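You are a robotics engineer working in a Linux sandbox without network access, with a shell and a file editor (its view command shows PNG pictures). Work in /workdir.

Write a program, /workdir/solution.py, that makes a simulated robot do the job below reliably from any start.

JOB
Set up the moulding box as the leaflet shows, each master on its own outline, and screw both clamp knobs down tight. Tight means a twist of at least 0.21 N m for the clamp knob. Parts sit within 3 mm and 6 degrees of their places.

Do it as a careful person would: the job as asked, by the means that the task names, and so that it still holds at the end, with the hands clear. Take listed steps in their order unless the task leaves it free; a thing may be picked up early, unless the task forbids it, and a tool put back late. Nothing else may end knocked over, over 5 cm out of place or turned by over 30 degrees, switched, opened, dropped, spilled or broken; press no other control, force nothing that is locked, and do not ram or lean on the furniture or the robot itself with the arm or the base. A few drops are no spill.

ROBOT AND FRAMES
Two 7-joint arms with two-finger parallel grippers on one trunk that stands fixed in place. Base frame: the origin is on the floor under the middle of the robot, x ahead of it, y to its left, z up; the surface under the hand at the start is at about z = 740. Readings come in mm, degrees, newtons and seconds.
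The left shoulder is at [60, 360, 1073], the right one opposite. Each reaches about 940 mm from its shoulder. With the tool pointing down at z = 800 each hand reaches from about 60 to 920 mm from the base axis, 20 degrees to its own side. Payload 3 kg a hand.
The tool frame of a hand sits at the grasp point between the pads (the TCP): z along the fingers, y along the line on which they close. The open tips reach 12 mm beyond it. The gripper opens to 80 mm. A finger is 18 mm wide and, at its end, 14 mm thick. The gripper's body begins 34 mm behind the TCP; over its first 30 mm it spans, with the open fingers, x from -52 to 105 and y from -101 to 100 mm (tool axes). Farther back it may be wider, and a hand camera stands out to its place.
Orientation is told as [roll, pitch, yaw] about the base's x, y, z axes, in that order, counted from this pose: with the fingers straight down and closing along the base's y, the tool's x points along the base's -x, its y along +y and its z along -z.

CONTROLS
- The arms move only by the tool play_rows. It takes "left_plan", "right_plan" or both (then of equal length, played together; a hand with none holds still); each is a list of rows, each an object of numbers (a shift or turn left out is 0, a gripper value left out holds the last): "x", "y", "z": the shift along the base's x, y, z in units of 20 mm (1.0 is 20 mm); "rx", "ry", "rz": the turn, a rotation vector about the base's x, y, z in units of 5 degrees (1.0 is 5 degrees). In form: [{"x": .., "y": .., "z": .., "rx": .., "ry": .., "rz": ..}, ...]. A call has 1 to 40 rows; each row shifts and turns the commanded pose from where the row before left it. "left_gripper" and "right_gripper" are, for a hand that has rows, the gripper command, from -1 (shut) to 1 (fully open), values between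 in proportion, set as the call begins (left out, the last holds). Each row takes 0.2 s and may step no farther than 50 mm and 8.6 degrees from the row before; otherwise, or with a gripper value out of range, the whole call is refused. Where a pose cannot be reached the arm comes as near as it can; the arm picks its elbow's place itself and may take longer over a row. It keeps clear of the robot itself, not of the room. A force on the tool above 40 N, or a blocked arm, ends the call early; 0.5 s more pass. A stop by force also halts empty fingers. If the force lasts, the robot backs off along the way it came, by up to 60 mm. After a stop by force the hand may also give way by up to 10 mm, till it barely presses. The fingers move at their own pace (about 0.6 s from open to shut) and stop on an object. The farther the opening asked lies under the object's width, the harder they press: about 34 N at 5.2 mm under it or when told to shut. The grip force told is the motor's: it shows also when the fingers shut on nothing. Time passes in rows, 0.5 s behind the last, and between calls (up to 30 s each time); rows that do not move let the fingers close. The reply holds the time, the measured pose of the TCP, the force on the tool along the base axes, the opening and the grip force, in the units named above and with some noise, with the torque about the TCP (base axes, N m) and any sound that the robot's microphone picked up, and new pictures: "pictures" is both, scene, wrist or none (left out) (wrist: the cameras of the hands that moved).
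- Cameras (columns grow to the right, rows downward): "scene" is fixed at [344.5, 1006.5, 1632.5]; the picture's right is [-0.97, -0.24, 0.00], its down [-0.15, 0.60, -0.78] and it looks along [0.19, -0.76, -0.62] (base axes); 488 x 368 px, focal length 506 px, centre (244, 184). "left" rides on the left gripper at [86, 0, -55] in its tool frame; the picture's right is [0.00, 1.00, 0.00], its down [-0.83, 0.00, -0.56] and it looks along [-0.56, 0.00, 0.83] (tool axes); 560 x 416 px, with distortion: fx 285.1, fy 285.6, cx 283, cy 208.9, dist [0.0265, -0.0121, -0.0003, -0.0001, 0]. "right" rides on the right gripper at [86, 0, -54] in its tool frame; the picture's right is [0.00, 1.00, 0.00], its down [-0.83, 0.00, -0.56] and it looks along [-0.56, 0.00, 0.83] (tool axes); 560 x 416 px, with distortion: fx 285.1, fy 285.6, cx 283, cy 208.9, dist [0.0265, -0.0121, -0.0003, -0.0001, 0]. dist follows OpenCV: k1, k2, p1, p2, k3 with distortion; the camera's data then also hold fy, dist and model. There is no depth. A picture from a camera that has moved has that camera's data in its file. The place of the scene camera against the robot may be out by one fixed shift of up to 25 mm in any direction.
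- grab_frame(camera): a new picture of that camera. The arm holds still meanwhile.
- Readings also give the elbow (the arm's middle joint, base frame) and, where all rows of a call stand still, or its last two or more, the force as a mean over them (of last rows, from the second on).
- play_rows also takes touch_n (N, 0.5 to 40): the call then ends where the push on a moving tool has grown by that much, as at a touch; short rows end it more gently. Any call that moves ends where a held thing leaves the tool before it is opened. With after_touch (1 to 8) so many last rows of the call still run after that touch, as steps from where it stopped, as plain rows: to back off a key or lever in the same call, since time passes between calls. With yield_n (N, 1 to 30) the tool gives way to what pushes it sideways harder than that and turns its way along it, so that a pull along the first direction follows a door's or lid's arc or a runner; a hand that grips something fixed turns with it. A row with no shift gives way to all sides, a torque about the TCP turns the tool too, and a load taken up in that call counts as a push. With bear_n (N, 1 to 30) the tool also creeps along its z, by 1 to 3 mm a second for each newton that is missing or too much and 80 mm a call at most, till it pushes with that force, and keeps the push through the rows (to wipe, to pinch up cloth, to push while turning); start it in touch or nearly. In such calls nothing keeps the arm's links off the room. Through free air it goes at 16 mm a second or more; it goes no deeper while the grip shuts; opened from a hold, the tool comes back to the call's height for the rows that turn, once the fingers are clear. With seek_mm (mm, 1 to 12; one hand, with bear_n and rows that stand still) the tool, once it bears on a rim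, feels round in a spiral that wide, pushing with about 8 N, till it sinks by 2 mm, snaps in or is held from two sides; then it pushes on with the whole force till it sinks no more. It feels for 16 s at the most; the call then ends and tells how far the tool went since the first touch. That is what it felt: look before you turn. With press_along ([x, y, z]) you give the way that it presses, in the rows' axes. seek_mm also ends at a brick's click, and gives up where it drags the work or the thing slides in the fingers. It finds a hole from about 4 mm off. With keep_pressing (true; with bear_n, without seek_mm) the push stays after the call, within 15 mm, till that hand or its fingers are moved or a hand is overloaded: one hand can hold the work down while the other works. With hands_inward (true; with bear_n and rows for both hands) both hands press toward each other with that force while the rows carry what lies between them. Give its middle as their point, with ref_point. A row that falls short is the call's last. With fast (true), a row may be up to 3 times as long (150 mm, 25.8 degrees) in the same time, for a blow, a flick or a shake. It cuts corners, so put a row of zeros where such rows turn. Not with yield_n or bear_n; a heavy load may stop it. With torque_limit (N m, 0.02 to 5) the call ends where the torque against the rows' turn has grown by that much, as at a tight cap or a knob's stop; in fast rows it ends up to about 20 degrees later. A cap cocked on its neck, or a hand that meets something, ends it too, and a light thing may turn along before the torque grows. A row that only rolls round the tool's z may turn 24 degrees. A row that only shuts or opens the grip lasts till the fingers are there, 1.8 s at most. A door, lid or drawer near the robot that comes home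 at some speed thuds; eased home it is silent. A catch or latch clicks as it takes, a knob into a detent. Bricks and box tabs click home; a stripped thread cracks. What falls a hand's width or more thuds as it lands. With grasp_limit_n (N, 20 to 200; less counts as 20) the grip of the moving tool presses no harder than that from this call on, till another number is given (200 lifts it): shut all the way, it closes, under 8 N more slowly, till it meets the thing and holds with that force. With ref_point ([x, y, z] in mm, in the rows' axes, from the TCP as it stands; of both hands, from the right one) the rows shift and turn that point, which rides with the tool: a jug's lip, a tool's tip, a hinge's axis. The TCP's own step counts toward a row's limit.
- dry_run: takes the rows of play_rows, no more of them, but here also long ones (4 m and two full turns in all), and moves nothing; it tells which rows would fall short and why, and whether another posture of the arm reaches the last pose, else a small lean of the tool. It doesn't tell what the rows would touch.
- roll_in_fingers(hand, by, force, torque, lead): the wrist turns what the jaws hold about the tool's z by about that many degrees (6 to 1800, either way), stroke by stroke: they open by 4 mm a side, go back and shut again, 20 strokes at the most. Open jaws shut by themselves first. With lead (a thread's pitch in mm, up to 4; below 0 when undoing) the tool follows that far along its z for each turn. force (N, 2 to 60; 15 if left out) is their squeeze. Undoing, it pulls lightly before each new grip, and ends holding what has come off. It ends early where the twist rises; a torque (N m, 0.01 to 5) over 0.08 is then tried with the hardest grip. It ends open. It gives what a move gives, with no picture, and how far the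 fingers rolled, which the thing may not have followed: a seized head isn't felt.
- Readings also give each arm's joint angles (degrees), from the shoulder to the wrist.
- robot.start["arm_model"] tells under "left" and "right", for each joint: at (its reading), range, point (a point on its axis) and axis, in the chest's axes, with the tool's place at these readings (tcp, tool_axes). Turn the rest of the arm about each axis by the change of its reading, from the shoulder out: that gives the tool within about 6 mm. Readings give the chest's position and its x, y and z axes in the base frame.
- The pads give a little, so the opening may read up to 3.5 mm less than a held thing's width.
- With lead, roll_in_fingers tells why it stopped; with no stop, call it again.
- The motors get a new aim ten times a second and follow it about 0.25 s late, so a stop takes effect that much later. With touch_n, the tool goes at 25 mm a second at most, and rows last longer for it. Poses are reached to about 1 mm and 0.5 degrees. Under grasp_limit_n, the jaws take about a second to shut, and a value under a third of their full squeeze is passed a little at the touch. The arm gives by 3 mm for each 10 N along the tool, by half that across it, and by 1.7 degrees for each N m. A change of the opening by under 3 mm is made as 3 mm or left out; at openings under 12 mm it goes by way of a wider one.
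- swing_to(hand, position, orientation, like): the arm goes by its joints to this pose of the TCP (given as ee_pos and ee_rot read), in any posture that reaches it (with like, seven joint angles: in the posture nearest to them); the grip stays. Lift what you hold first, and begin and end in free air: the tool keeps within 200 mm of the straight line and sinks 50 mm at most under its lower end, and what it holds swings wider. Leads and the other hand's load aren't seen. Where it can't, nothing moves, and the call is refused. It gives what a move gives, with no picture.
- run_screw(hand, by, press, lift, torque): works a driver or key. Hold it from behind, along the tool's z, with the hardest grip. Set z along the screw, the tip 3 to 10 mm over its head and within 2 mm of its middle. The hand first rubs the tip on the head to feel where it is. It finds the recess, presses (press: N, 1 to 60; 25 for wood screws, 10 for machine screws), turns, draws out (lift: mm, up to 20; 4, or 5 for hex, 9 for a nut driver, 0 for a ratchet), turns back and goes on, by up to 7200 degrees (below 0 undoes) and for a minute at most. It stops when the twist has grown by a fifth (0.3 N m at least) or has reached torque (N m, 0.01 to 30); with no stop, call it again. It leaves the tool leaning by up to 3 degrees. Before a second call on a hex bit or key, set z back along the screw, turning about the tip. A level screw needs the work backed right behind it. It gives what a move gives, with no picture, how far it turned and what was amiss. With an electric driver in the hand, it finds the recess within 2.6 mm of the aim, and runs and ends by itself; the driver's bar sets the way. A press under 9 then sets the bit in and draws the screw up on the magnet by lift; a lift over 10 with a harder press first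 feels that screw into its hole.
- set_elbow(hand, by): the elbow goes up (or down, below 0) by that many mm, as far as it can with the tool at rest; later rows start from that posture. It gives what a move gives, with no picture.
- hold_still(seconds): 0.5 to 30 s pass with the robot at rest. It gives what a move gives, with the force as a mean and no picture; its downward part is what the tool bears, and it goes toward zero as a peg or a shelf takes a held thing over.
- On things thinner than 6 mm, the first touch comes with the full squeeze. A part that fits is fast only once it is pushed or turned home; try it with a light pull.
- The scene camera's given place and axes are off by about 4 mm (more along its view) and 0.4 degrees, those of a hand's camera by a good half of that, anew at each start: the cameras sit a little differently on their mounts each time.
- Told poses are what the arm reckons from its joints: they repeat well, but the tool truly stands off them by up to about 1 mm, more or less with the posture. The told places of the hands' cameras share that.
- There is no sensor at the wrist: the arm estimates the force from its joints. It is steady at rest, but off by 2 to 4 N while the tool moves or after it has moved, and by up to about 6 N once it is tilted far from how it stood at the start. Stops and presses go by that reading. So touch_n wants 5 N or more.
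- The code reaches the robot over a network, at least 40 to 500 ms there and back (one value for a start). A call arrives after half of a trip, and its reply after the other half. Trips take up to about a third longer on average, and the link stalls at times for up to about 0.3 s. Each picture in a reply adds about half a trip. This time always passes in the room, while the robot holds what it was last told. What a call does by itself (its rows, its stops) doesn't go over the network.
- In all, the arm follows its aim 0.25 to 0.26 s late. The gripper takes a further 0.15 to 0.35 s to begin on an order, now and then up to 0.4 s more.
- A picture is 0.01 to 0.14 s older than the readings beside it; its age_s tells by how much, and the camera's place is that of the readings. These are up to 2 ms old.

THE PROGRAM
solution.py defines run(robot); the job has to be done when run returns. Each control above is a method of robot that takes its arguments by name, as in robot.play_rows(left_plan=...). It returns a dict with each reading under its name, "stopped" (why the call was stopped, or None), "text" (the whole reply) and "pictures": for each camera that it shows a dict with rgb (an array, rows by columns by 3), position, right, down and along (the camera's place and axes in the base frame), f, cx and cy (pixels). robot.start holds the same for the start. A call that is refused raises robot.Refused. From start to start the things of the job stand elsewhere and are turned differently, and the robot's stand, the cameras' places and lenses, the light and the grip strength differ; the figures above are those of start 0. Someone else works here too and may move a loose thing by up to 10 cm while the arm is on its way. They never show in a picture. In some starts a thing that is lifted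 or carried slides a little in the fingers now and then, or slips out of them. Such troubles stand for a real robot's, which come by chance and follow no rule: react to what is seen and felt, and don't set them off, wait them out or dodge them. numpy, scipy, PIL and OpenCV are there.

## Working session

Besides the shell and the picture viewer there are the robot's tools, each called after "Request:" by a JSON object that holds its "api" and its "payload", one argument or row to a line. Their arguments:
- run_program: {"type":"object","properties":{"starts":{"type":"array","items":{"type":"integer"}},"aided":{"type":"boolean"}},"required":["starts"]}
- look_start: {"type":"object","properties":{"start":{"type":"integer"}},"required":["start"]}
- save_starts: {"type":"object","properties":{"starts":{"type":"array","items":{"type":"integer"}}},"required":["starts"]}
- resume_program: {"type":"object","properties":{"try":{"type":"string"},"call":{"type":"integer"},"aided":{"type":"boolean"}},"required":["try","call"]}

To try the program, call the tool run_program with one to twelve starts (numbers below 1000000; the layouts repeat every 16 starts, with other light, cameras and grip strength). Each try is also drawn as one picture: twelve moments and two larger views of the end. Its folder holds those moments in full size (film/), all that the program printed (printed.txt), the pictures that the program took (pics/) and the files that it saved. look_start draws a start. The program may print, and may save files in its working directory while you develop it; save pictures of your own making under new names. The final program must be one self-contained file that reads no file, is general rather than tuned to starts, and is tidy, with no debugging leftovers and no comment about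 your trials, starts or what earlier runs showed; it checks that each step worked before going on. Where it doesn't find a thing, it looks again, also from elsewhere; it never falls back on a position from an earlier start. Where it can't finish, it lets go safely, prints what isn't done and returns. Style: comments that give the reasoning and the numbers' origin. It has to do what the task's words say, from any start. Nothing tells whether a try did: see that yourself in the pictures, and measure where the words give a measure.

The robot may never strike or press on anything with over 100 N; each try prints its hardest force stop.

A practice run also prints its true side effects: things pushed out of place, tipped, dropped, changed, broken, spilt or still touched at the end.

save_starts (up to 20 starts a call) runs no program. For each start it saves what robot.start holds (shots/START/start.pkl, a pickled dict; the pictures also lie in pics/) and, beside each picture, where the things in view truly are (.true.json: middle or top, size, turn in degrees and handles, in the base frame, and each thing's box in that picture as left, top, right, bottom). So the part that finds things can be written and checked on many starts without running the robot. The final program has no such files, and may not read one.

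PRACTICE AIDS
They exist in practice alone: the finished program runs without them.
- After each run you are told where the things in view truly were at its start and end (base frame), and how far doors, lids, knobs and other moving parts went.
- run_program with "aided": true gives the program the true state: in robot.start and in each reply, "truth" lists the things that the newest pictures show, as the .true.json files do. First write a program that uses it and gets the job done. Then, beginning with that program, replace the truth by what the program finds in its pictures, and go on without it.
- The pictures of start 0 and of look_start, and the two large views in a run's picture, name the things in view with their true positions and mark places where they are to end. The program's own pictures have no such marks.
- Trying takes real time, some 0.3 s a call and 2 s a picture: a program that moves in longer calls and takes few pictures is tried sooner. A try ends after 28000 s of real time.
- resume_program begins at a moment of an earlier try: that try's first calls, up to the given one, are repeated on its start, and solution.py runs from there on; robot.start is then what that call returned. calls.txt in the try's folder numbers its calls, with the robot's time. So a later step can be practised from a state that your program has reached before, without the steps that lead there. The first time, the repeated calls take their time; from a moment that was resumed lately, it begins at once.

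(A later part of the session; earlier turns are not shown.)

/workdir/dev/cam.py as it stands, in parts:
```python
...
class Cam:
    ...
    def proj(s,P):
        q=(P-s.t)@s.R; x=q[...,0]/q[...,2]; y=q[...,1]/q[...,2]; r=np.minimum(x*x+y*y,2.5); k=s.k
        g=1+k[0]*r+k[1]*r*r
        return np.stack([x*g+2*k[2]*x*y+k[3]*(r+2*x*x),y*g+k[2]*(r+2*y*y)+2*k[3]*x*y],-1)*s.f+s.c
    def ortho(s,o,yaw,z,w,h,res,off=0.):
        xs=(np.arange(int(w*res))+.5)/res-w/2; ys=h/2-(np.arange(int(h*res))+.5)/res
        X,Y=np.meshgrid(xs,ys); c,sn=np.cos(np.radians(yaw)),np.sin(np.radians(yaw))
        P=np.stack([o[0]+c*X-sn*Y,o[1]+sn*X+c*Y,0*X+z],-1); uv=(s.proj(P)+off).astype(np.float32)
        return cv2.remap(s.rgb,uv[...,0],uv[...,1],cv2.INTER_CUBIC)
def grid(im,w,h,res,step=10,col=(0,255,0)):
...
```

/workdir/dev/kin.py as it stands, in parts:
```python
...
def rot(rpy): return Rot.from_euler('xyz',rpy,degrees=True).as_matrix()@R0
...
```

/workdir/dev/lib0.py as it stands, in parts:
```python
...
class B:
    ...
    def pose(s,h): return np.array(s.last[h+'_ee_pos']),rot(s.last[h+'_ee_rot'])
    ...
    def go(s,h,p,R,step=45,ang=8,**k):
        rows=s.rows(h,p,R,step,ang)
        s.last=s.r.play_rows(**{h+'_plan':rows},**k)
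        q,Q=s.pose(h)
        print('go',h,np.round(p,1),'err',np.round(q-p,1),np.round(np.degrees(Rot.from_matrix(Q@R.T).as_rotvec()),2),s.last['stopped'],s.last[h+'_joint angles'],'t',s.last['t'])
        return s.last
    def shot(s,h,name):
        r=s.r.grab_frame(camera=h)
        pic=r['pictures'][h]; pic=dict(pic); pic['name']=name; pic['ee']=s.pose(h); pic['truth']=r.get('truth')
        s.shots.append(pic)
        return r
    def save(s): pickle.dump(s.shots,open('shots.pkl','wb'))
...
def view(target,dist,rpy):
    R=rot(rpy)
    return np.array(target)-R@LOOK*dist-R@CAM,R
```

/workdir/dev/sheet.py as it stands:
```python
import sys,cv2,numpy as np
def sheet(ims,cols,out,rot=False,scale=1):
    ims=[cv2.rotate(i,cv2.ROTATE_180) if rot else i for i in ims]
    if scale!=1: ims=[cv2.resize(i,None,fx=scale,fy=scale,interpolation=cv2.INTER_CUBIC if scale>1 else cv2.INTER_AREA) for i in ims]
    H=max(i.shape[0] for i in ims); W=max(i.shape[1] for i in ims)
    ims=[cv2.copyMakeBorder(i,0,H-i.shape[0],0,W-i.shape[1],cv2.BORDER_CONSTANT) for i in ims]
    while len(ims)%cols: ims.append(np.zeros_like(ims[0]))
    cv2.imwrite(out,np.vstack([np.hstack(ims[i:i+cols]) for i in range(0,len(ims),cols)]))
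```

View /workdir/dev/a.png

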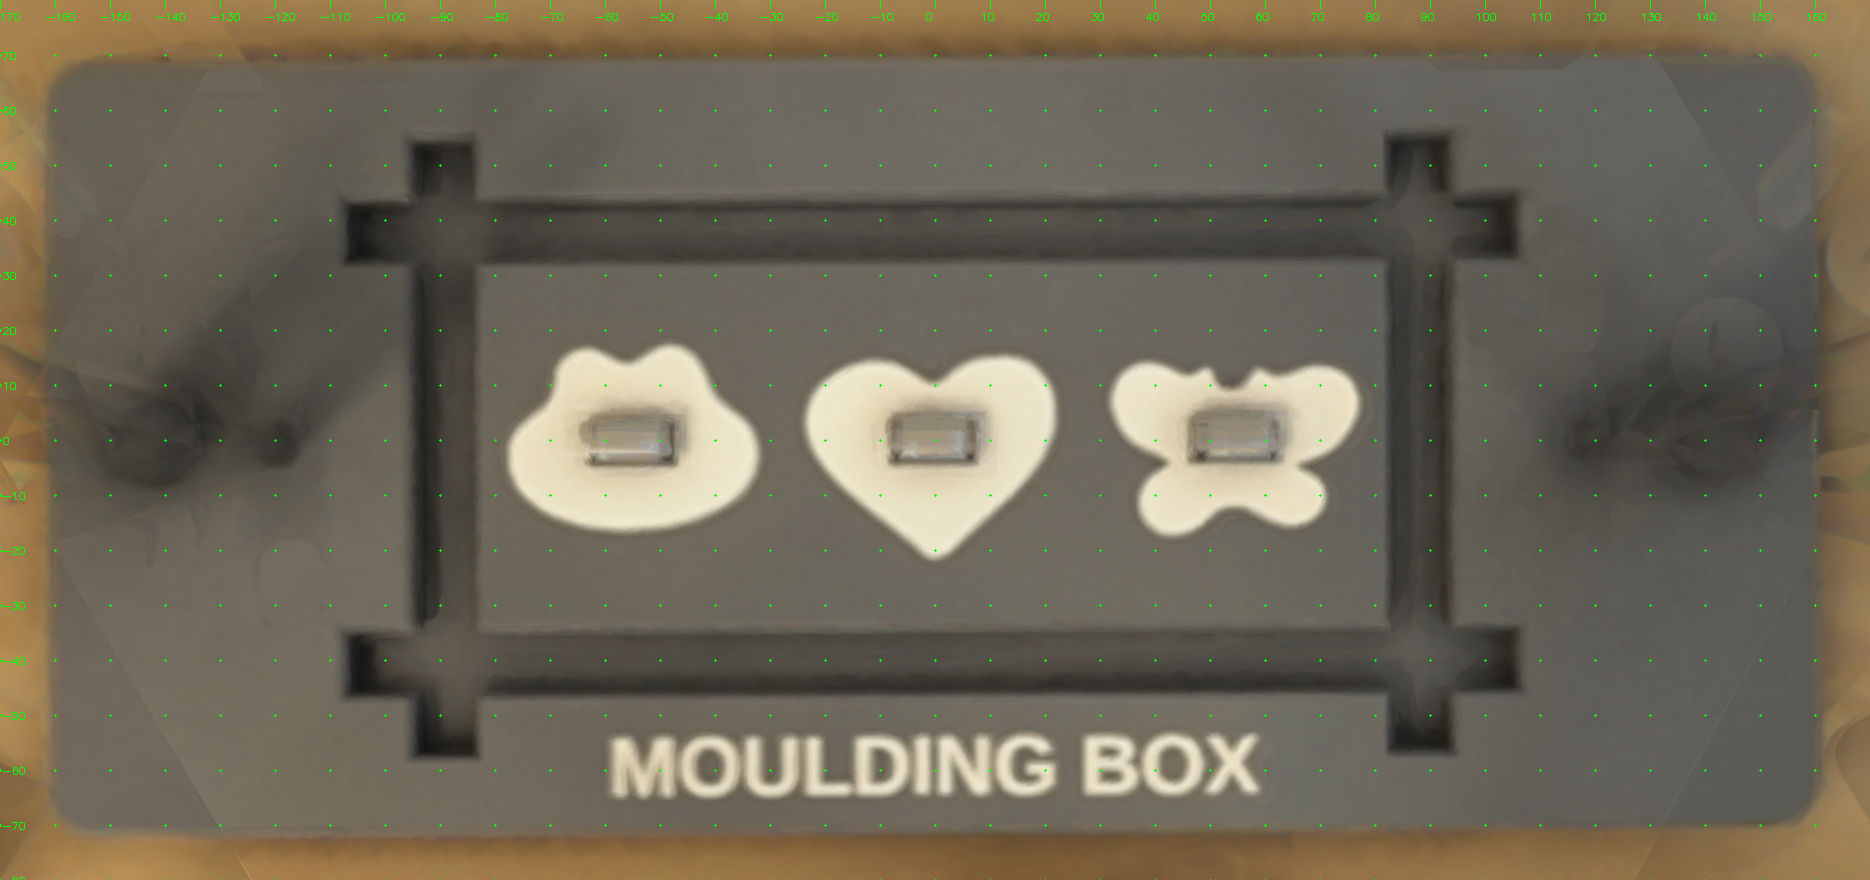

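```bash
cd /workdir; python3 -c "
import sys; sys.path.insert(0,'dev')
from sheet import *
import pickle
S=pickle.load(open('runs/005_start13/shots.pkl','rb'))
im=lambda i,c=None:S[i]['rgb'][:,:,::-1].copy()
sheet([im(i)[:330] for i in (22,24,30,49,51,52,54,55,57)],3,'dev/a.png',True,1.1)
"
```

```text
(no output)
```

View /workdir/dev/a.png

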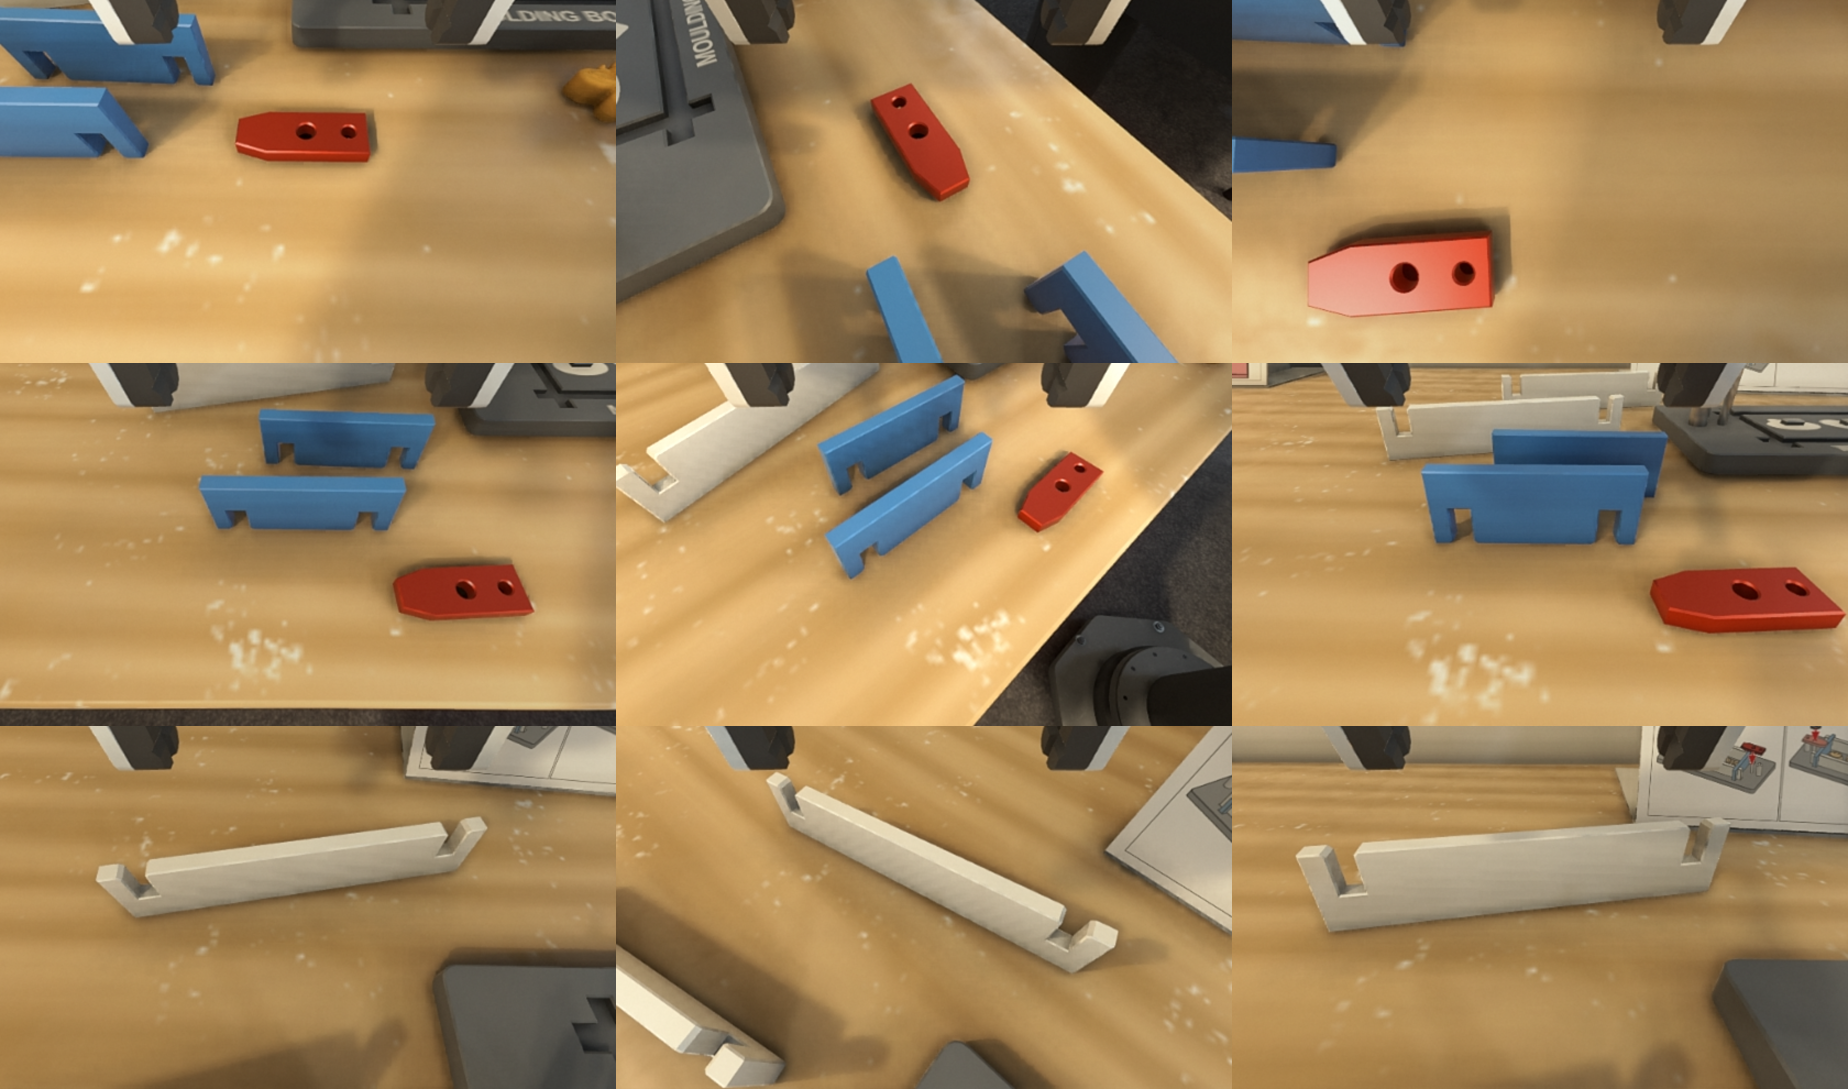

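```bash
cd /workdir; cat >> dev/cam.py <<'E'
def plane(c,o,u,v,w,h,res):
    xs=(np.arange(int(w*res))+.5)/res-w/2; ys=h/2-(np.arange(int(h*res))+.5)/res
    X,Y=np.meshgrid(xs,ys); P=np.array(o)+X[...,None]*np.array(u)+Y[...,None]*np.array(v); uv=c.proj(P).astype(np.float32)
    return cv2.remap(c.rgb,uv[...,0],uv[...,1],cv2.INTER_CUBIC)
def U(a): return np.array([np.cos(np.radians(a)),np.sin(np.radians(a)),0])
Z=np.array([0,0,1.])
E
cat > dev/t2.py <<'E'
import sys; sys.path.insert(0,'dev')
from cam import *
S=pickle.load(open('runs/005_start13/shots.pkl','rb'))
x=np.load('dev/corr13.npy'); C=[Cam(s,x[:6]) for s in S]
r=8
def G(c,o,u,v,w,h): return grid(plane(c,o,u,v,w,h,r),w,h,r,5,(0,255,255))
a=G(C[57],np.array([720,278,762])+5*U(-171),U(-81),Z,230,56)
b=np.hstack([G(C[52],np.array([447,340,762])+5*U(-181),U(-91),Z,130,56),G(C[22],[452,203,750],U(-91),U(-1),100,56)])
o=np.array([593,49,790.])-130*U(-91)
c=np.hstack([G(C[20],o,U(-91),Z,60,80),G(C[12],o,U(-91),Z,60,80),G(C[30],[401,253,750],U(-87),U(3),110,80)])
cv2.imwrite('dev/a.png',np.vstack([a,b,c])[:,:,::-1])
E
python3 dev/t2.py
```

```text
(no output)
```

View /workdir/dev/a.png

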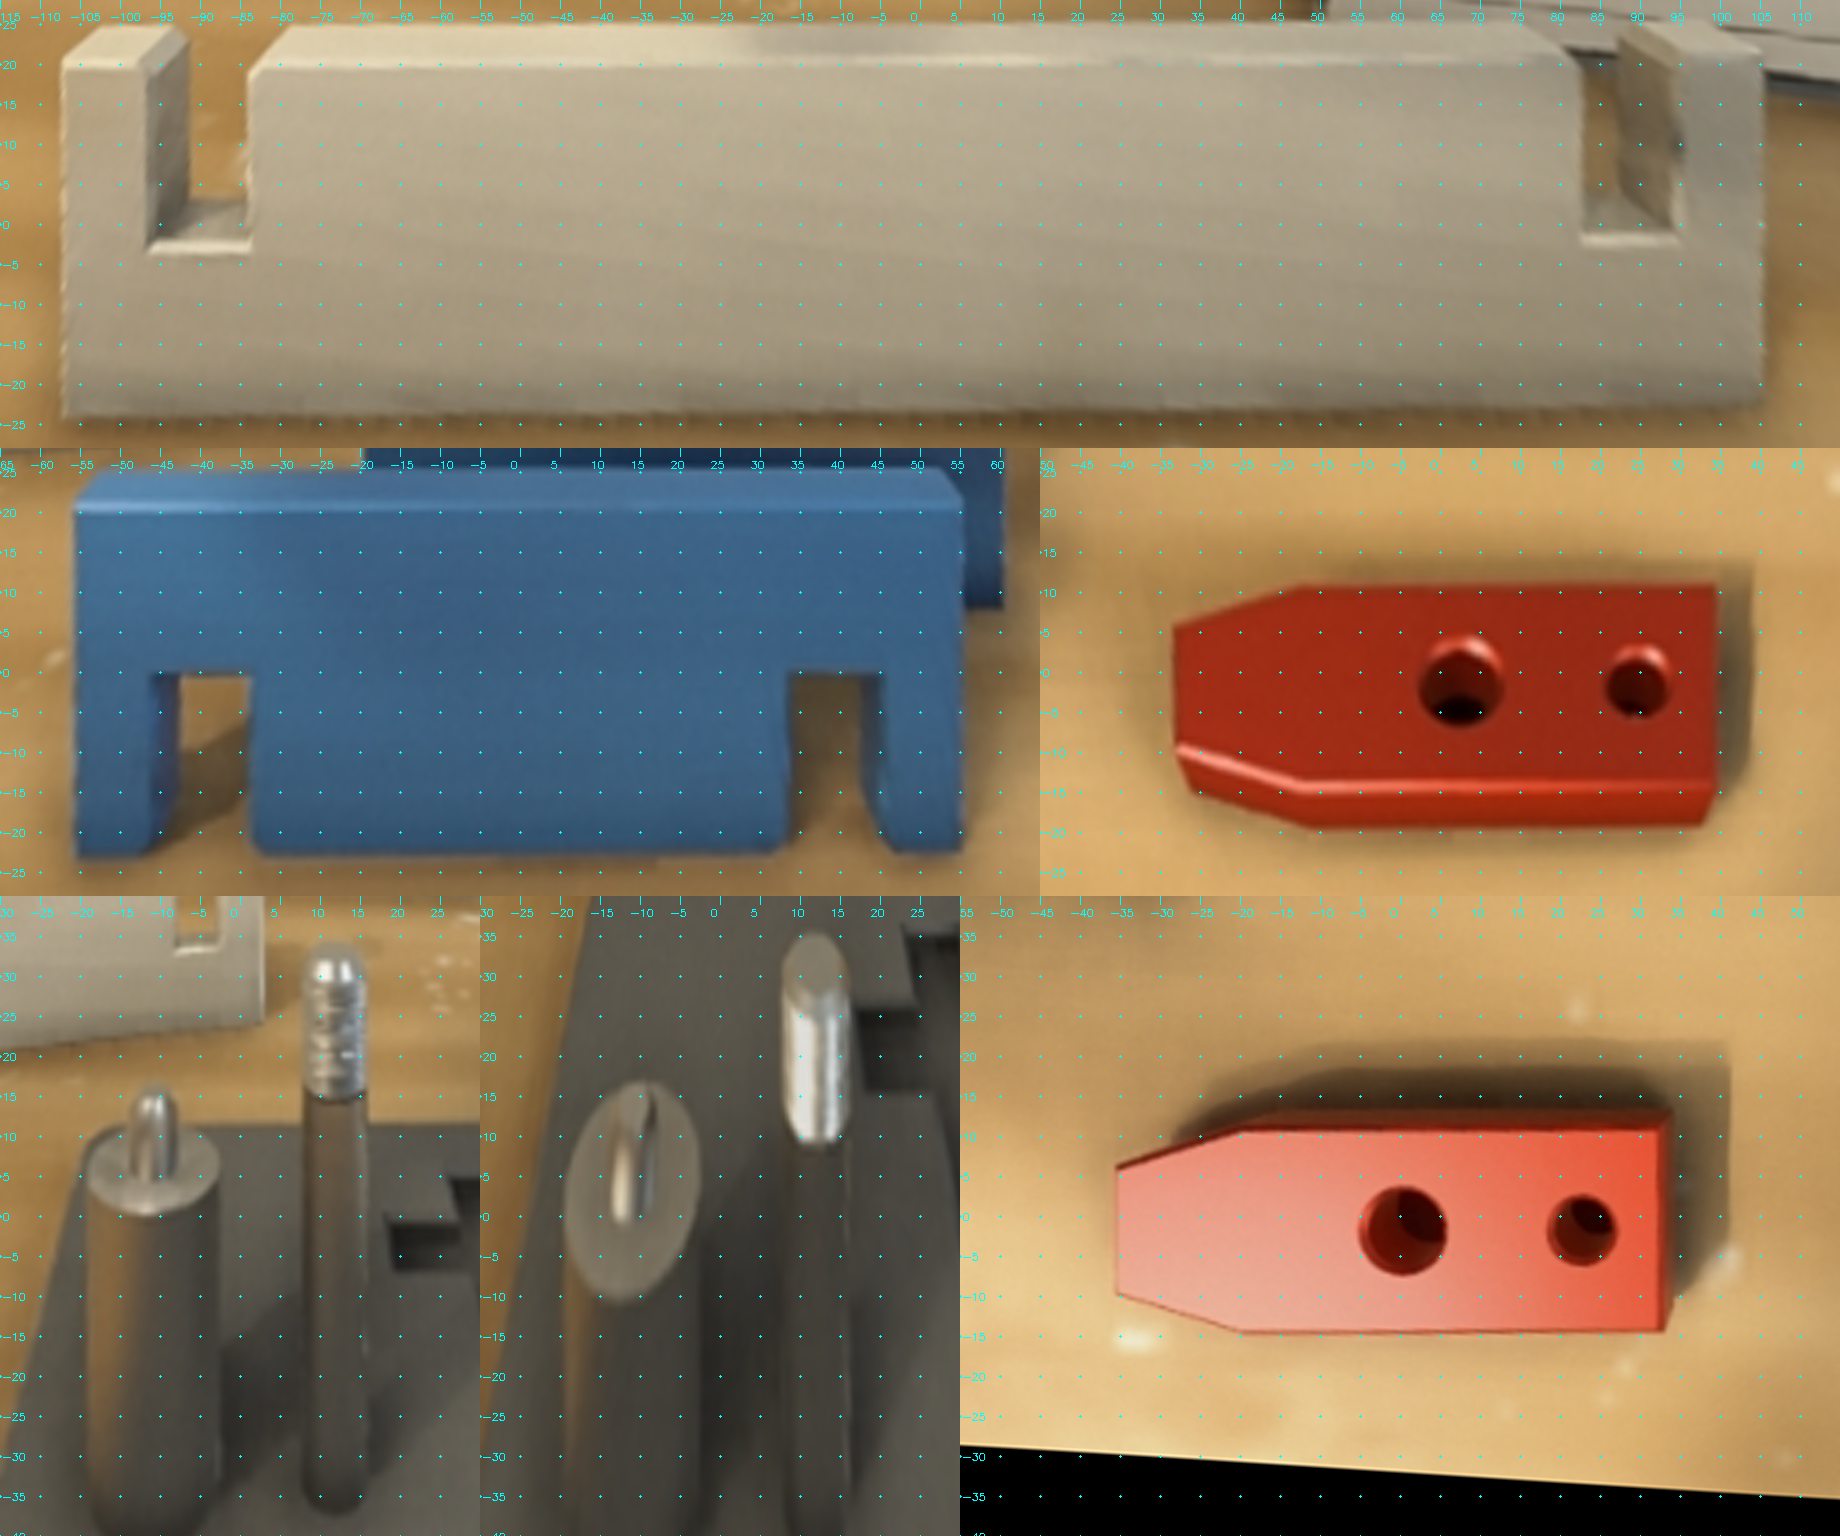

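```bash
cd /workdir
cat dev/lib0.py > solution.py; cat >> solution.py <<'E'
def run(robot):
    b=B(robot)
    def grip(h,g):
        b.last=robot.play_rows(**{h+'_plan':[{}]*4,h+'_gripper':g}); print(b.last[h+'_width'])
    b.go('left',[500,330,1000],rot([0,0,0]))
    b.go('right',[500,-150,1000],rot([0,0,0]))
    p,R=view([500,-150,1050],300,[0,-45,-90]); 
    b.go('left',[500,200,1100],rot([0,0,-90]))
    b.go('left',p,R); b.shot('left','hand')
    print(b.last['text'])
    for g in (1,0,-1):
        grip('right',g); b.shot('left','hand'); b.shots[-1]['other']=b.pose('right'); b.shots[-1]['w']=b.last['right_width']; b.shot('right','own'); b.shots[-1]['w']=b.last['right_width']
    for y,g in ((90,1),(90,-.4),(180,0)):
        b.go('right',[500,-150,1000],rot([0,0,y-1])); grip('right',g); b.shot('left','hand'); b.shots[-1]['other']=b.pose('right'); b.shots[-1]['w']=b.last['right_width']
    b.go('right',[500,-150,1000],rot([0,0,90]))
    p,R=view([500,-150,1005],170,[0,-52,-90]); b.go('left',p,R)
    for y,g in ((90,-.4),(90,-1)):
        grip('right',g); b.shot('left','hand'); b.shots[-1]['other']=b.pose('right'); b.shots[-1]['w']=b.last['right_width']
    # small corrections
    p,R=b.pose('right')
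    for i in range(5): b.go('right',p+[3,3,-3],rot([0,0,91]))
    for i in range(3):
        b.last=robot.play_rows(right_plan=[{}]); print(b.pose('right')[0],b.last['right_ee_rot'],b.last['right_ft_force'])
    for i in range(6):
        b.last=robot.play_rows(right_plan=[{'x':.3/20,'rz':.15/5}]); print(b.pose('right')[0],b.last['right_ee_rot'],b.last['right_ft_force'])
    print(robot.dry_run(right_plan=[{'x':2}]*12))
    b.save()
E
```

```text
(no output)
```

Request:
{"api": "run_program", "payload": {
  "starts": [16],
  "aided": true
}}

```text
start 16: the program ran to its end; ended at 53 s after 44 calls; force stops 0; side effects: none; picture: runs/006_start16/film.png
truly, at the start (base frame, mm): moulding board middle [611.0, 3.0, 782.0], turned -99.0 degrees; frog master middle [647.0, -378.0, 749.0], turned -129.0 degrees; heart master middle [888.0, -273.0, 749.0], turned 2.0 degrees; butterfly master middle [518.0, -272.0, 749.0], turned -138.0 degrees; long wall middle [798.0, 220.0, 762.0], turned -95.0 degrees; end wall middle [655.0, 270.0, 762.0], turned -88.0 degrees; clamp strap middle [478.0, 99.0, 745.0], turned -102.0 degrees; long wall middle [724.0, 320.0, 762.0], turned -94.0 degrees; end wall middle [517.0, 281.0, 762.0], turned -110.0 degrees; clamp strap middle [717.0, -219.0, 745.0], turned -159.0 degrees; clamp knob middle [794.0, -170.0, 748.0], turned 156.0 degrees; clamp knob middle [928.0, -202.0, 748.0], turned 2.0 degrees; case lid middle [698.0, -660.0, 770.0], turned -90.0 degrees; chubby brush middle [556.0, -690.0, 746.0], turned -92.0 degrees; chubby brush middle [508.0, -690.0, 746.0], turned -87.0 degrees
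truly, at the end (base frame, mm): moulding board middle [611.0, 3.0, 782.0], turned -99.0 degrees; frog master middle [647.0, -378.0, 749.0], turned -129.0 degrees; heart master middle [888.0, -273.0, 749.0], turned 2.0 degrees; butterfly master middle [518.0, -272.0, 749.0], turned -138.0 degrees; long wall middle [798.0, 220.0, 762.0], turned -95.0 degrees; end wall middle [655.0, 270.0, 762.0], turned -88.0 degrees; clamp strap middle [478.0, 99.0, 745.0], turned -102.0 degrees; long wall middle [724.0, 320.0, 762.0], turned -94.0 degrees; end wall middle [517.0, 281.0, 762.0], turned -110.0 degrees; clamp strap middle [717.0, -219.0, 745.0], turned -159.0 degrees; clamp knob middle [794.0, -170.0, 748.0], turned 156.0 degrees; clamp knob middle [928.0, -202.0, 748.0], turned 2.0 degrees
.8, 0.0, 1.2]
[ 503.7 -148.2  996.2] [0.3, 0.0, 91.0] [-0.9, 0.0, 1.1]
[ 503.7 -148.2  996.2] [0.3, 0.0, 91.0] [-0.9, -0.1, 1.1]
[ 503.7 -148.2  996.2] [0.3, 0.0, 91.0] [-0.8, 0.0, 1.2]
[ 504.5 -148.1  996.2] [0.3, 0.0, 91.5] [-1.0, -0.3, 1.1]
[ 504.4 -148.   996.4] [0.3, 0.0, 91.5] [-1.1, -0.4, 1.1]
[ 504.4 -148.   996.4] [0.3, 0.0, 91.5] [-1.1, -0.3, 1.1]
[ 505.3 -147.7  996.1] [0.3, 0.0, 92.0] [-1.5, -0.2, 1.2]
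{'stopped': None, 'text': 'right hand would fall short: row 9, 10, 11, 12 (row 9: the arm is stretched; short by 40.0 mm and 0.0 degrees; no clear posture reaches the last pose from here)', 'right hand would fall short': 'row 9, 10, 11, 12 (row 9: the arm is stretched; short by 40.0 mm and 0.0 degrees; no clear posture reaches the last pose from here)', 'truth': [{'name': 'moulding board', 'centre': [611.0, 3.0, 782.0], 'size': [320.0, 140.0, 84.0], 'yaw': -99.0, 'tilt': 0, 'foot_top_z': [740.0, 824.0]}, {'name': 'frog master', 'centre': [647.0, -378.0, 749.0], 'size': [44.0, 33.0, 18.0], 'yaw': -129.0, 'tilt': 0, 'foot_top_z': [740.0, 758.0]}, {'name': 'heart master', 'centre': [888.0, -273.0, 749.0], 'size': [44.0, 36.0, 19.0], 'yaw': 2.0, 'tilt': 0, 'foot_top_z': [740.0, 759.0]}, {'name': 'butterfly master', 'centre': [518.0, -272.0, 749.0], 'size': [44.0, 31.0, 19.0], 'yaw': -138.0, 'tilt': 0, 'foot_top_z': [740.0, 759.0]}, {'name': 'long wall', 'centre': [798.0, 220.0, 762.0], 'size': [210.0, 10.0, 44.0], 'yaw': -95.0, 'tilt': 0, 'foot_top_z': [740.0, 784.0]}, {'name': 'end wall', 'centre': [655.0, 270.0, 762.0], 'size': [110.0, 10.0, 44.0], 'yaw': -88.0, 'tilt': 0, 'foot_top_z': [740.0, 784.0]}, {'name': 'clamp strap', 'centre': [478.0, 99.0, 745.0], 'size': [68.0, 26.0, 10.0], 'yaw': -102.0, 'tilt': 0, 'foot_top_z': [740.0, 750.0]}, {'name': 'long wall', 'centre': [724.0, 320.0, 762.0], 'size': [210.0, 10.0, 44.0], 'yaw': -94.0, 'tilt': 0, 'foot_top_z': [740.0, 784.0]}, {'name': 'end wall', 'centre': [517.0, 281.0, 762.0], 'size': [110.0, 10.0, 44.0], 'yaw': -110.0, 'tilt': 0, 'foot_top_z': [740.0, 784.0]}, {'name': 'clamp strap', 'centre': [717.0, -219.0, 745.0], 'size': [68.0, 26.0, 10.0], 'yaw': -159.0, 'tilt': 0, 'foot_top_z': [740.0, 750.0]}, {'name': 'clamp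 knob', 'centre': [794.0, -170.0, 748.0], 'size': [32.0, 32.0, 17.0], 'yaw': 156.0, 'tilt': 0, 'foot_top_z': [740.0, 757.0]}, {'name': 'clamp knob', 'centre': [928.0, -202.0, 748.0], 'size': [32.0, 32.0, 17.0], 'yaw': 2.0, 'tilt': 0, 'foot_top_z': [740.0, 757.0]}], 'pictures': {}}
```

```bash
cd /workdir; cut -c1-200 runs/006_start16/printed.txt | tail -32 | head -31; cat > dev/t3.py <<'E'
import sys; sys.path.insert(0,'dev')
from cam import *
from sheet import sheet
S=pickle.load(open('runs/006_start16/shots.pkl','rb'))
H=[s for s in S if 'other' in s]
L=[]
def G(s,u,w,h,r,oz,step):
    p,R=s['other']; c=Cam(s); u=R[:,u]; u=u*np.sign(u[0])
    return grid(plane(c,p+[0,0,oz],u,Z,w,h,r),w,h,r,step,(0,255,0))[:,:,::-1]
L=[G(H[0],0,260,260,2.4,100,20),G(H[3],1,260,260,2.4,100,20),G(H[5],0,260,260,2.4,100,20),G(H[6],1,104,104,6,20,10),G(H[7],1,104,104,6,20,10),cv2.resize([s for s in S if s['name']=='own'][1]['rgb'][:,:,::-1],None,fx=1.11,fy=1.11)]
sheet(L,3,'dev/a.png')
E
python3 dev/t3.py
```

```text
right_elbow: [105.9, -329.1, 1394.9]
left joints allow a turn about the tool's z of: [190.0, -210.0]
chest position: [-0.0, 0.2, 1072.9]
chest axes: [[1.0, 0.0, 0.0001], [0.0, 1.0, 0.0], [-0.0001, 0.0, 1.0]]
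80.0
39.9
0.0
go right [ 500 -150 1000] err [-0.1  0.7  0.3] [-0.1  0.2  0.2] None [13.0, -5.0, 12.5, 135.5, 1.3, 49.6, -64.6] t 20.4
79.8
go right [ 500 -150 1000] err [ 0.1 -0.6  0. ] [ 0.21  0.3  -0.3 ] None [12.9, -5.1, 12.4, 135.6, 1.8, 49.5, -64.7] t 23.6
24.1
go right [ 500 -150 1000] err [ 0.4 -0.4 -0.3] [ 0.1  0.1 -0. ] None [17.0, -4.9, 8.4, 135.6, 1.2, 49.3, -154.5] t 29.1
40.1
go right [ 500 -150 1000] err [ 0.4 -0.5 -0.3] [ 0.1 -0.1 -0. ] None [13.3, -5.1, 12.1, 135.8, 1.4, 49.1, -65.6] t 34.3
go left [ 500.   -76.7 1050.7] err [ 0.  -0.6 -0.9] [-0.   -0.18  0.14] None [48.4, 5.4, -9.3, 124.1, 76.3, 39.6, -108.9] t 35.8
24.1
0.0
go right [ 503.4 -147.7  996.7] err [-0.2  0.6  0.7] [ 0.1 -0.1 -0. ] None [13.4, -4.2, 12.2, 135.2, 1.2, 48.8, -66.2] t 41.2
go right [ 503.4 -147.7  996.7] err [ 0.  -1.  -1.4] [-0.01  0.4  -0.  ] None [13.3, -3.9, 12.1, 135.0, 1.2, 49.2, -66.4] t 42.1
go right [ 503.4 -147.7  996.7] err [-0.1  0.6  0.7] [-0.39 -0.31  0.  ] None [13.4, -4.3, 12.3, 135.2, 0.6, 48.9, -65.7] t 43.1
go right [ 503.4 -147.7  996.7] err [0.1 0.5 0.2] [ 0.1 -0.2 -0. ] None [13.4, -4.2, 12.1, 135.2, 1.2, 48.7, -66.2] t 44.0
go right [ 503.4 -147.7  996.7] err [ 0.1 -0.6 -0.7] [-0.01  0.4  -0.  ] None [13.3, -3.9, 12.1, 134.9, 1.2, 49.3, -66.4] t 44.9
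[ 503.7 -148.2  996.2] [0.3, 0.0, 91.0] [-0.7, 0.0, 1.0]
[ 503.7 -148.2  996.2] [0.3, 0.0, 91.0] [-0.8, 0.0, 1.2]
[ 503.7 -148.2  996.2] [0.3, 0.0, 91.0] [-0.9, 0.0, 1.1]
[ 503.7 -148.2  996.2] [0.3, 0.0, 91.0] [-0.9, -0.1, 1.1]
[ 503.7 -148.2  996.2] [0.3, 0.0, 91.0] [-0.8, 0.0, 1.2]
[ 504.5 -148.1  996.2] [0.3, 0.0, 91.5] [-1.0, -0.3, 1.1]
[ 504.4 -148.   996.4] [0.3, 0.0, 91.5] [-1.1, -0.4, 1.1]
[ 504.4 -148.   996.4] [0.3, 0.0, 91.5] [-1.1, -0.3, 1.1]
[ 505.3 -147.7  996.1] [0.3, 0.0, 92.0] [-1.5, -0.2, 1.2]
```

View /workdir/dev/a.png

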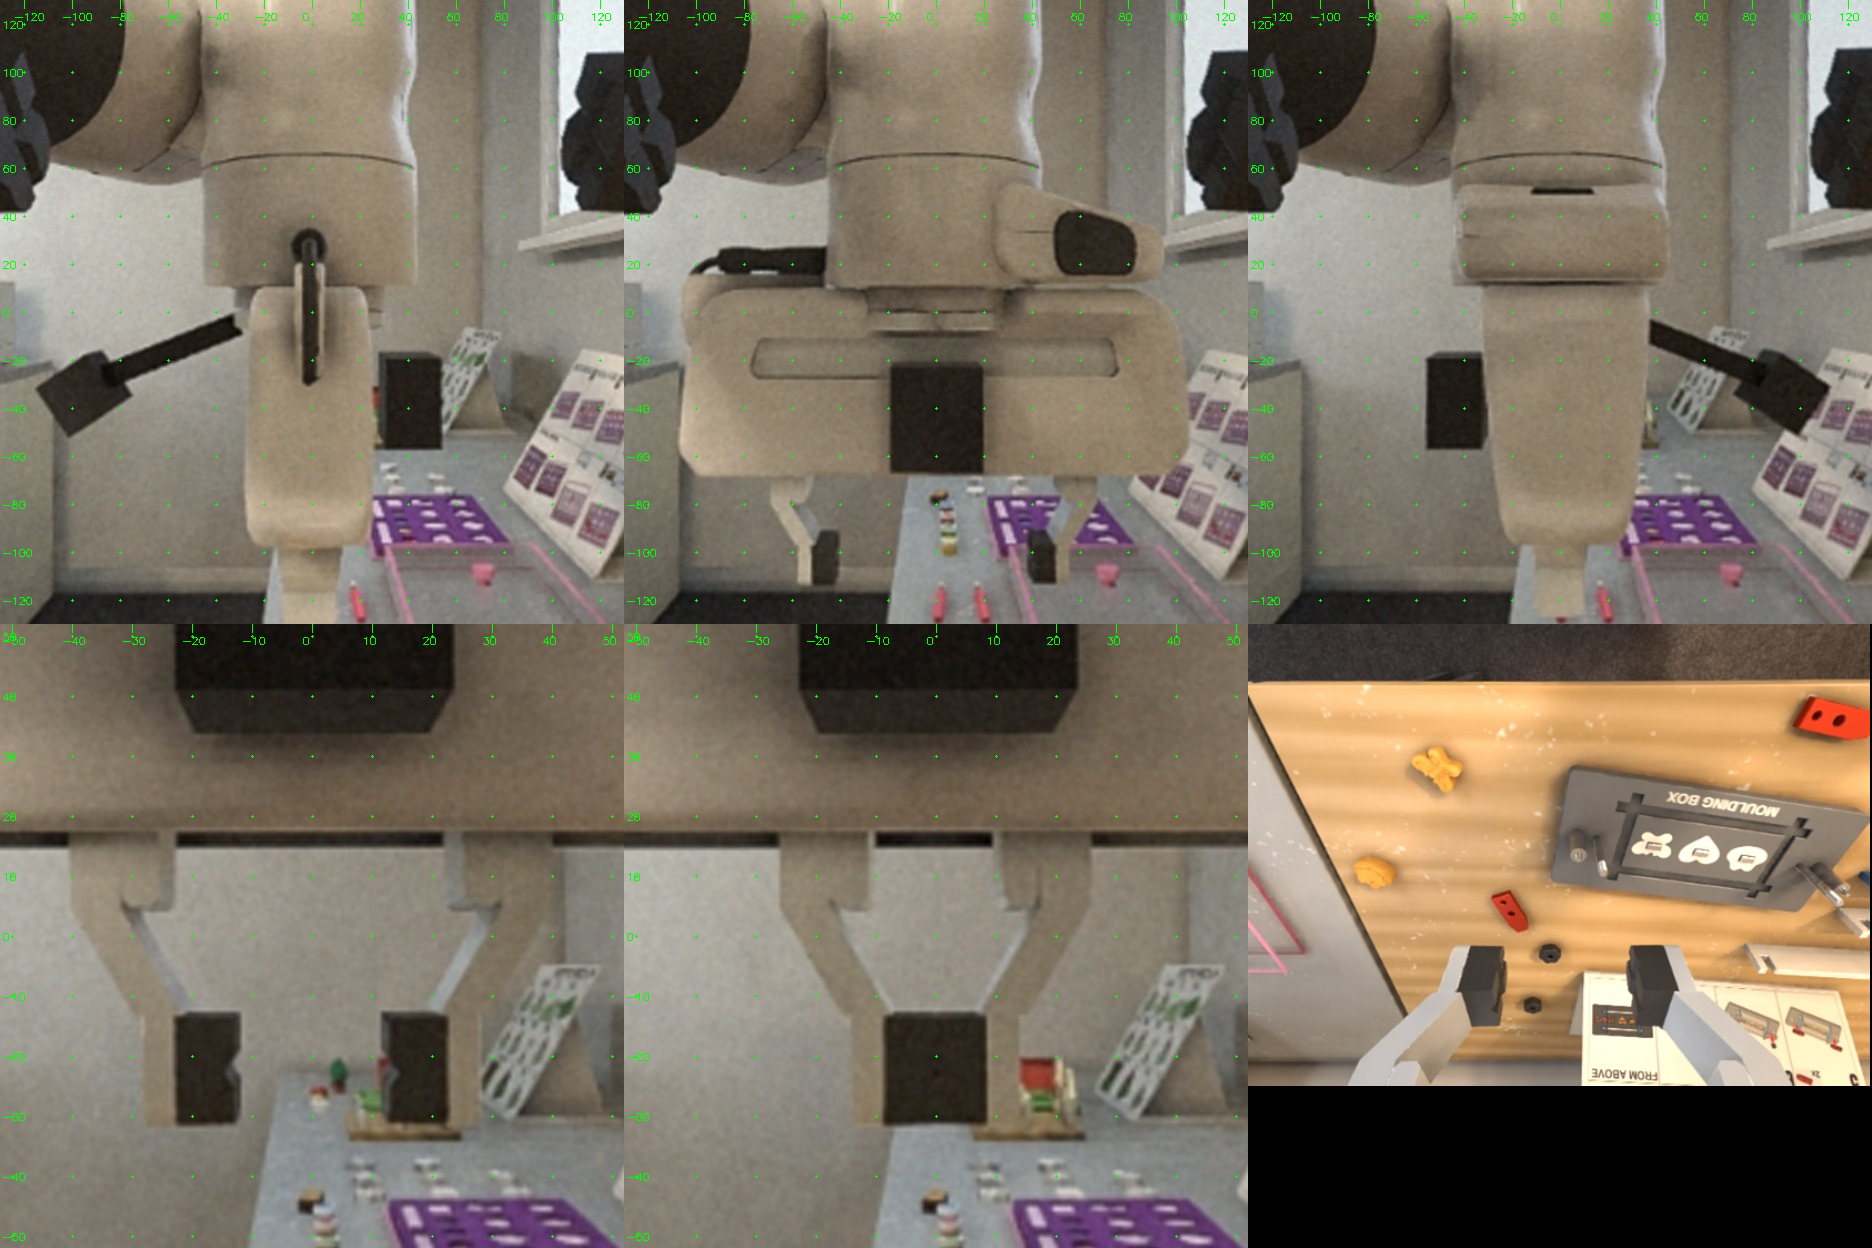

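```bash
cd /workdir
cat > dev/t4.py <<'E'
import sys; sys.path.insert(0,'dev')
from cam import *
S=pickle.load(open('runs/005_start13/shots.pkl','rb'))
x=np.load('dev/corr13.npy'); C=[Cam(s,x[:6]) for s in S]
# board centre from groove symmetry
res=8; o=np.array([593,49.]); yaw=-91.
for it in range(4):
    g=np.mean([c.ortho(o,yaw,x[6],240,130,res).astype(float).mean(2) for c in C[:8] if 1],0)
    g=np.mean([C[i].ortho(o,yaw,x[6],240,130,res).astype(float).mean(2) for i in (2,1,0,5,6,8)],0)
    def prof(x0,x1,y0,y1,ax):
        a=g[int((65-y1)*res):int((65-y0)*res),int((x0+120)*res):int((x1+120)*res)].mean(ax); d=np.gradient(cv2.GaussianBlur(a[:,None],(0,0),2)[:,0])
        n=len(d)//2; i=np.argmin(d[:n]); j=n+np.argmax(d[n:])
        return (x0+(i+.5)/res,x0+(j+.5)/res) if ax==0 else (y1-(i+.5)/res,y1-(j+.5)/res)
    ex=[prof(sx*89-10,sx*89+10,*sorted((sy*47,sy*54)),0) for sx in(-1,1) for sy in(-1,1)]
    ey=[prof(*sorted((sx*97,sx*104)),sy*39-10,sy*39+10,1) for sx in(-1,1) for sy in(-1,1)]
    dx=np.mean(ex); dy=np.mean(ey); da=np.degrees((np.mean(ey[2:])-np.mean(ey[:2]))/201)
    print(np.round(ex,2).tolist(),np.round(ey,2).tolist(),dx,dy,da)
    o=o+dx*U(yaw)[:2]+dy*U(yaw+90)[:2]; yaw+=da
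print(o,yaw)
out={};L=[]
for nm,cx in(('frog',-55),('heart',0),('butterfly',55)):
    r=16; G=np.median([C[i].ortho(o+cx*U(yaw)[:2],yaw,x[6],54,54,r).astype(float).mean(2) for i in (0,1,2,5,6,8,9,10,11)],0)
    G=(np.clip(G,0,255)/255)**1.0
    lo=np.median(G[:40]); hi=np.percentile(G,92); m=(G>(lo+hi)/2).astype(np.uint8)
    m[int(21.5*r):int(32.5*r),int(18.5*r):int(35.5*r)]=1
    c=max(cv2.findContours(m,cv2.RETR_EXTERNAL,cv2.CHAIN_APPROX_NONE)[0],key=len)
    P=(c[:,0]+.5)/r*[1,-1]+[-27,27]; out[nm]=P; M=cv2.moments(P.astype(np.float32))
    print(nm,P.min(0),P.max(0),M['m10']/M['m00'],M['m01']/M['m00'])
    im=cv2.cvtColor((G*255).astype(np.uint8),cv2.COLOR_GRAY2BGR); cv2.drawContours(im,[c],0,(0,0,255),1); L.append(cv2.resize(grid(im,54,54,r,5),None,fx=.7,fy=.7))
pickle.dump(out,open('dev/outl.pkl','wb')); cv2.imwrite('dev/a.png',np.hstack(L))
E
python3 dev/t4.py
```

```text
[[-95.06, -83.19], [-95.31, -83.69], [82.19, 94.06], [81.81, 93.69]] [[-34.94, -46.81], [43.69, 32.06], [-33.81, -45.81], [45.06, 32.94]] -0.6875 -0.953125 0.31177740717628755
[[-94.56, -82.81], [-94.44, -82.56], [82.69, 94.44], [82.69, 94.56]] [[-33.44, -45.31], [45.19, 33.56], [-33.44, -45.31], [45.44, 33.31]] 0.0 0.0 0.0
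[[-94.56, -82.81], [-94.44, -82.56], [82.69, 94.44], [82.69, 94.56]] [[-33.44, -45.31], [45.19, 33.56], [-33.44, -45.31], [45.44, 33.31]] 0.0 0.0 0.0
[[-94.56, -82.81], [-94.44, -82.56], [82.69, 94.44], [82.69, 94.56]] [[-33.44, -45.31], [45.19, 33.56], [-33.44, -45.31], [45.44, 33.31]] 0.0 0.0 0.0
[592.05901869  49.70402962] -90.6882225928237
frog [-22.15625 -15.28125] [23.34375 18.40625] 0.6355888078588648 0.4740012525851529
heart [-22.71875 -20.65625] [22.65625 15.96875] 0.34532583266290307 0.4462309777931781
butterfly [-22.21875 -16.65625] [22.90625 14.78125] -0.10234500492253484 0.393300101303865
```

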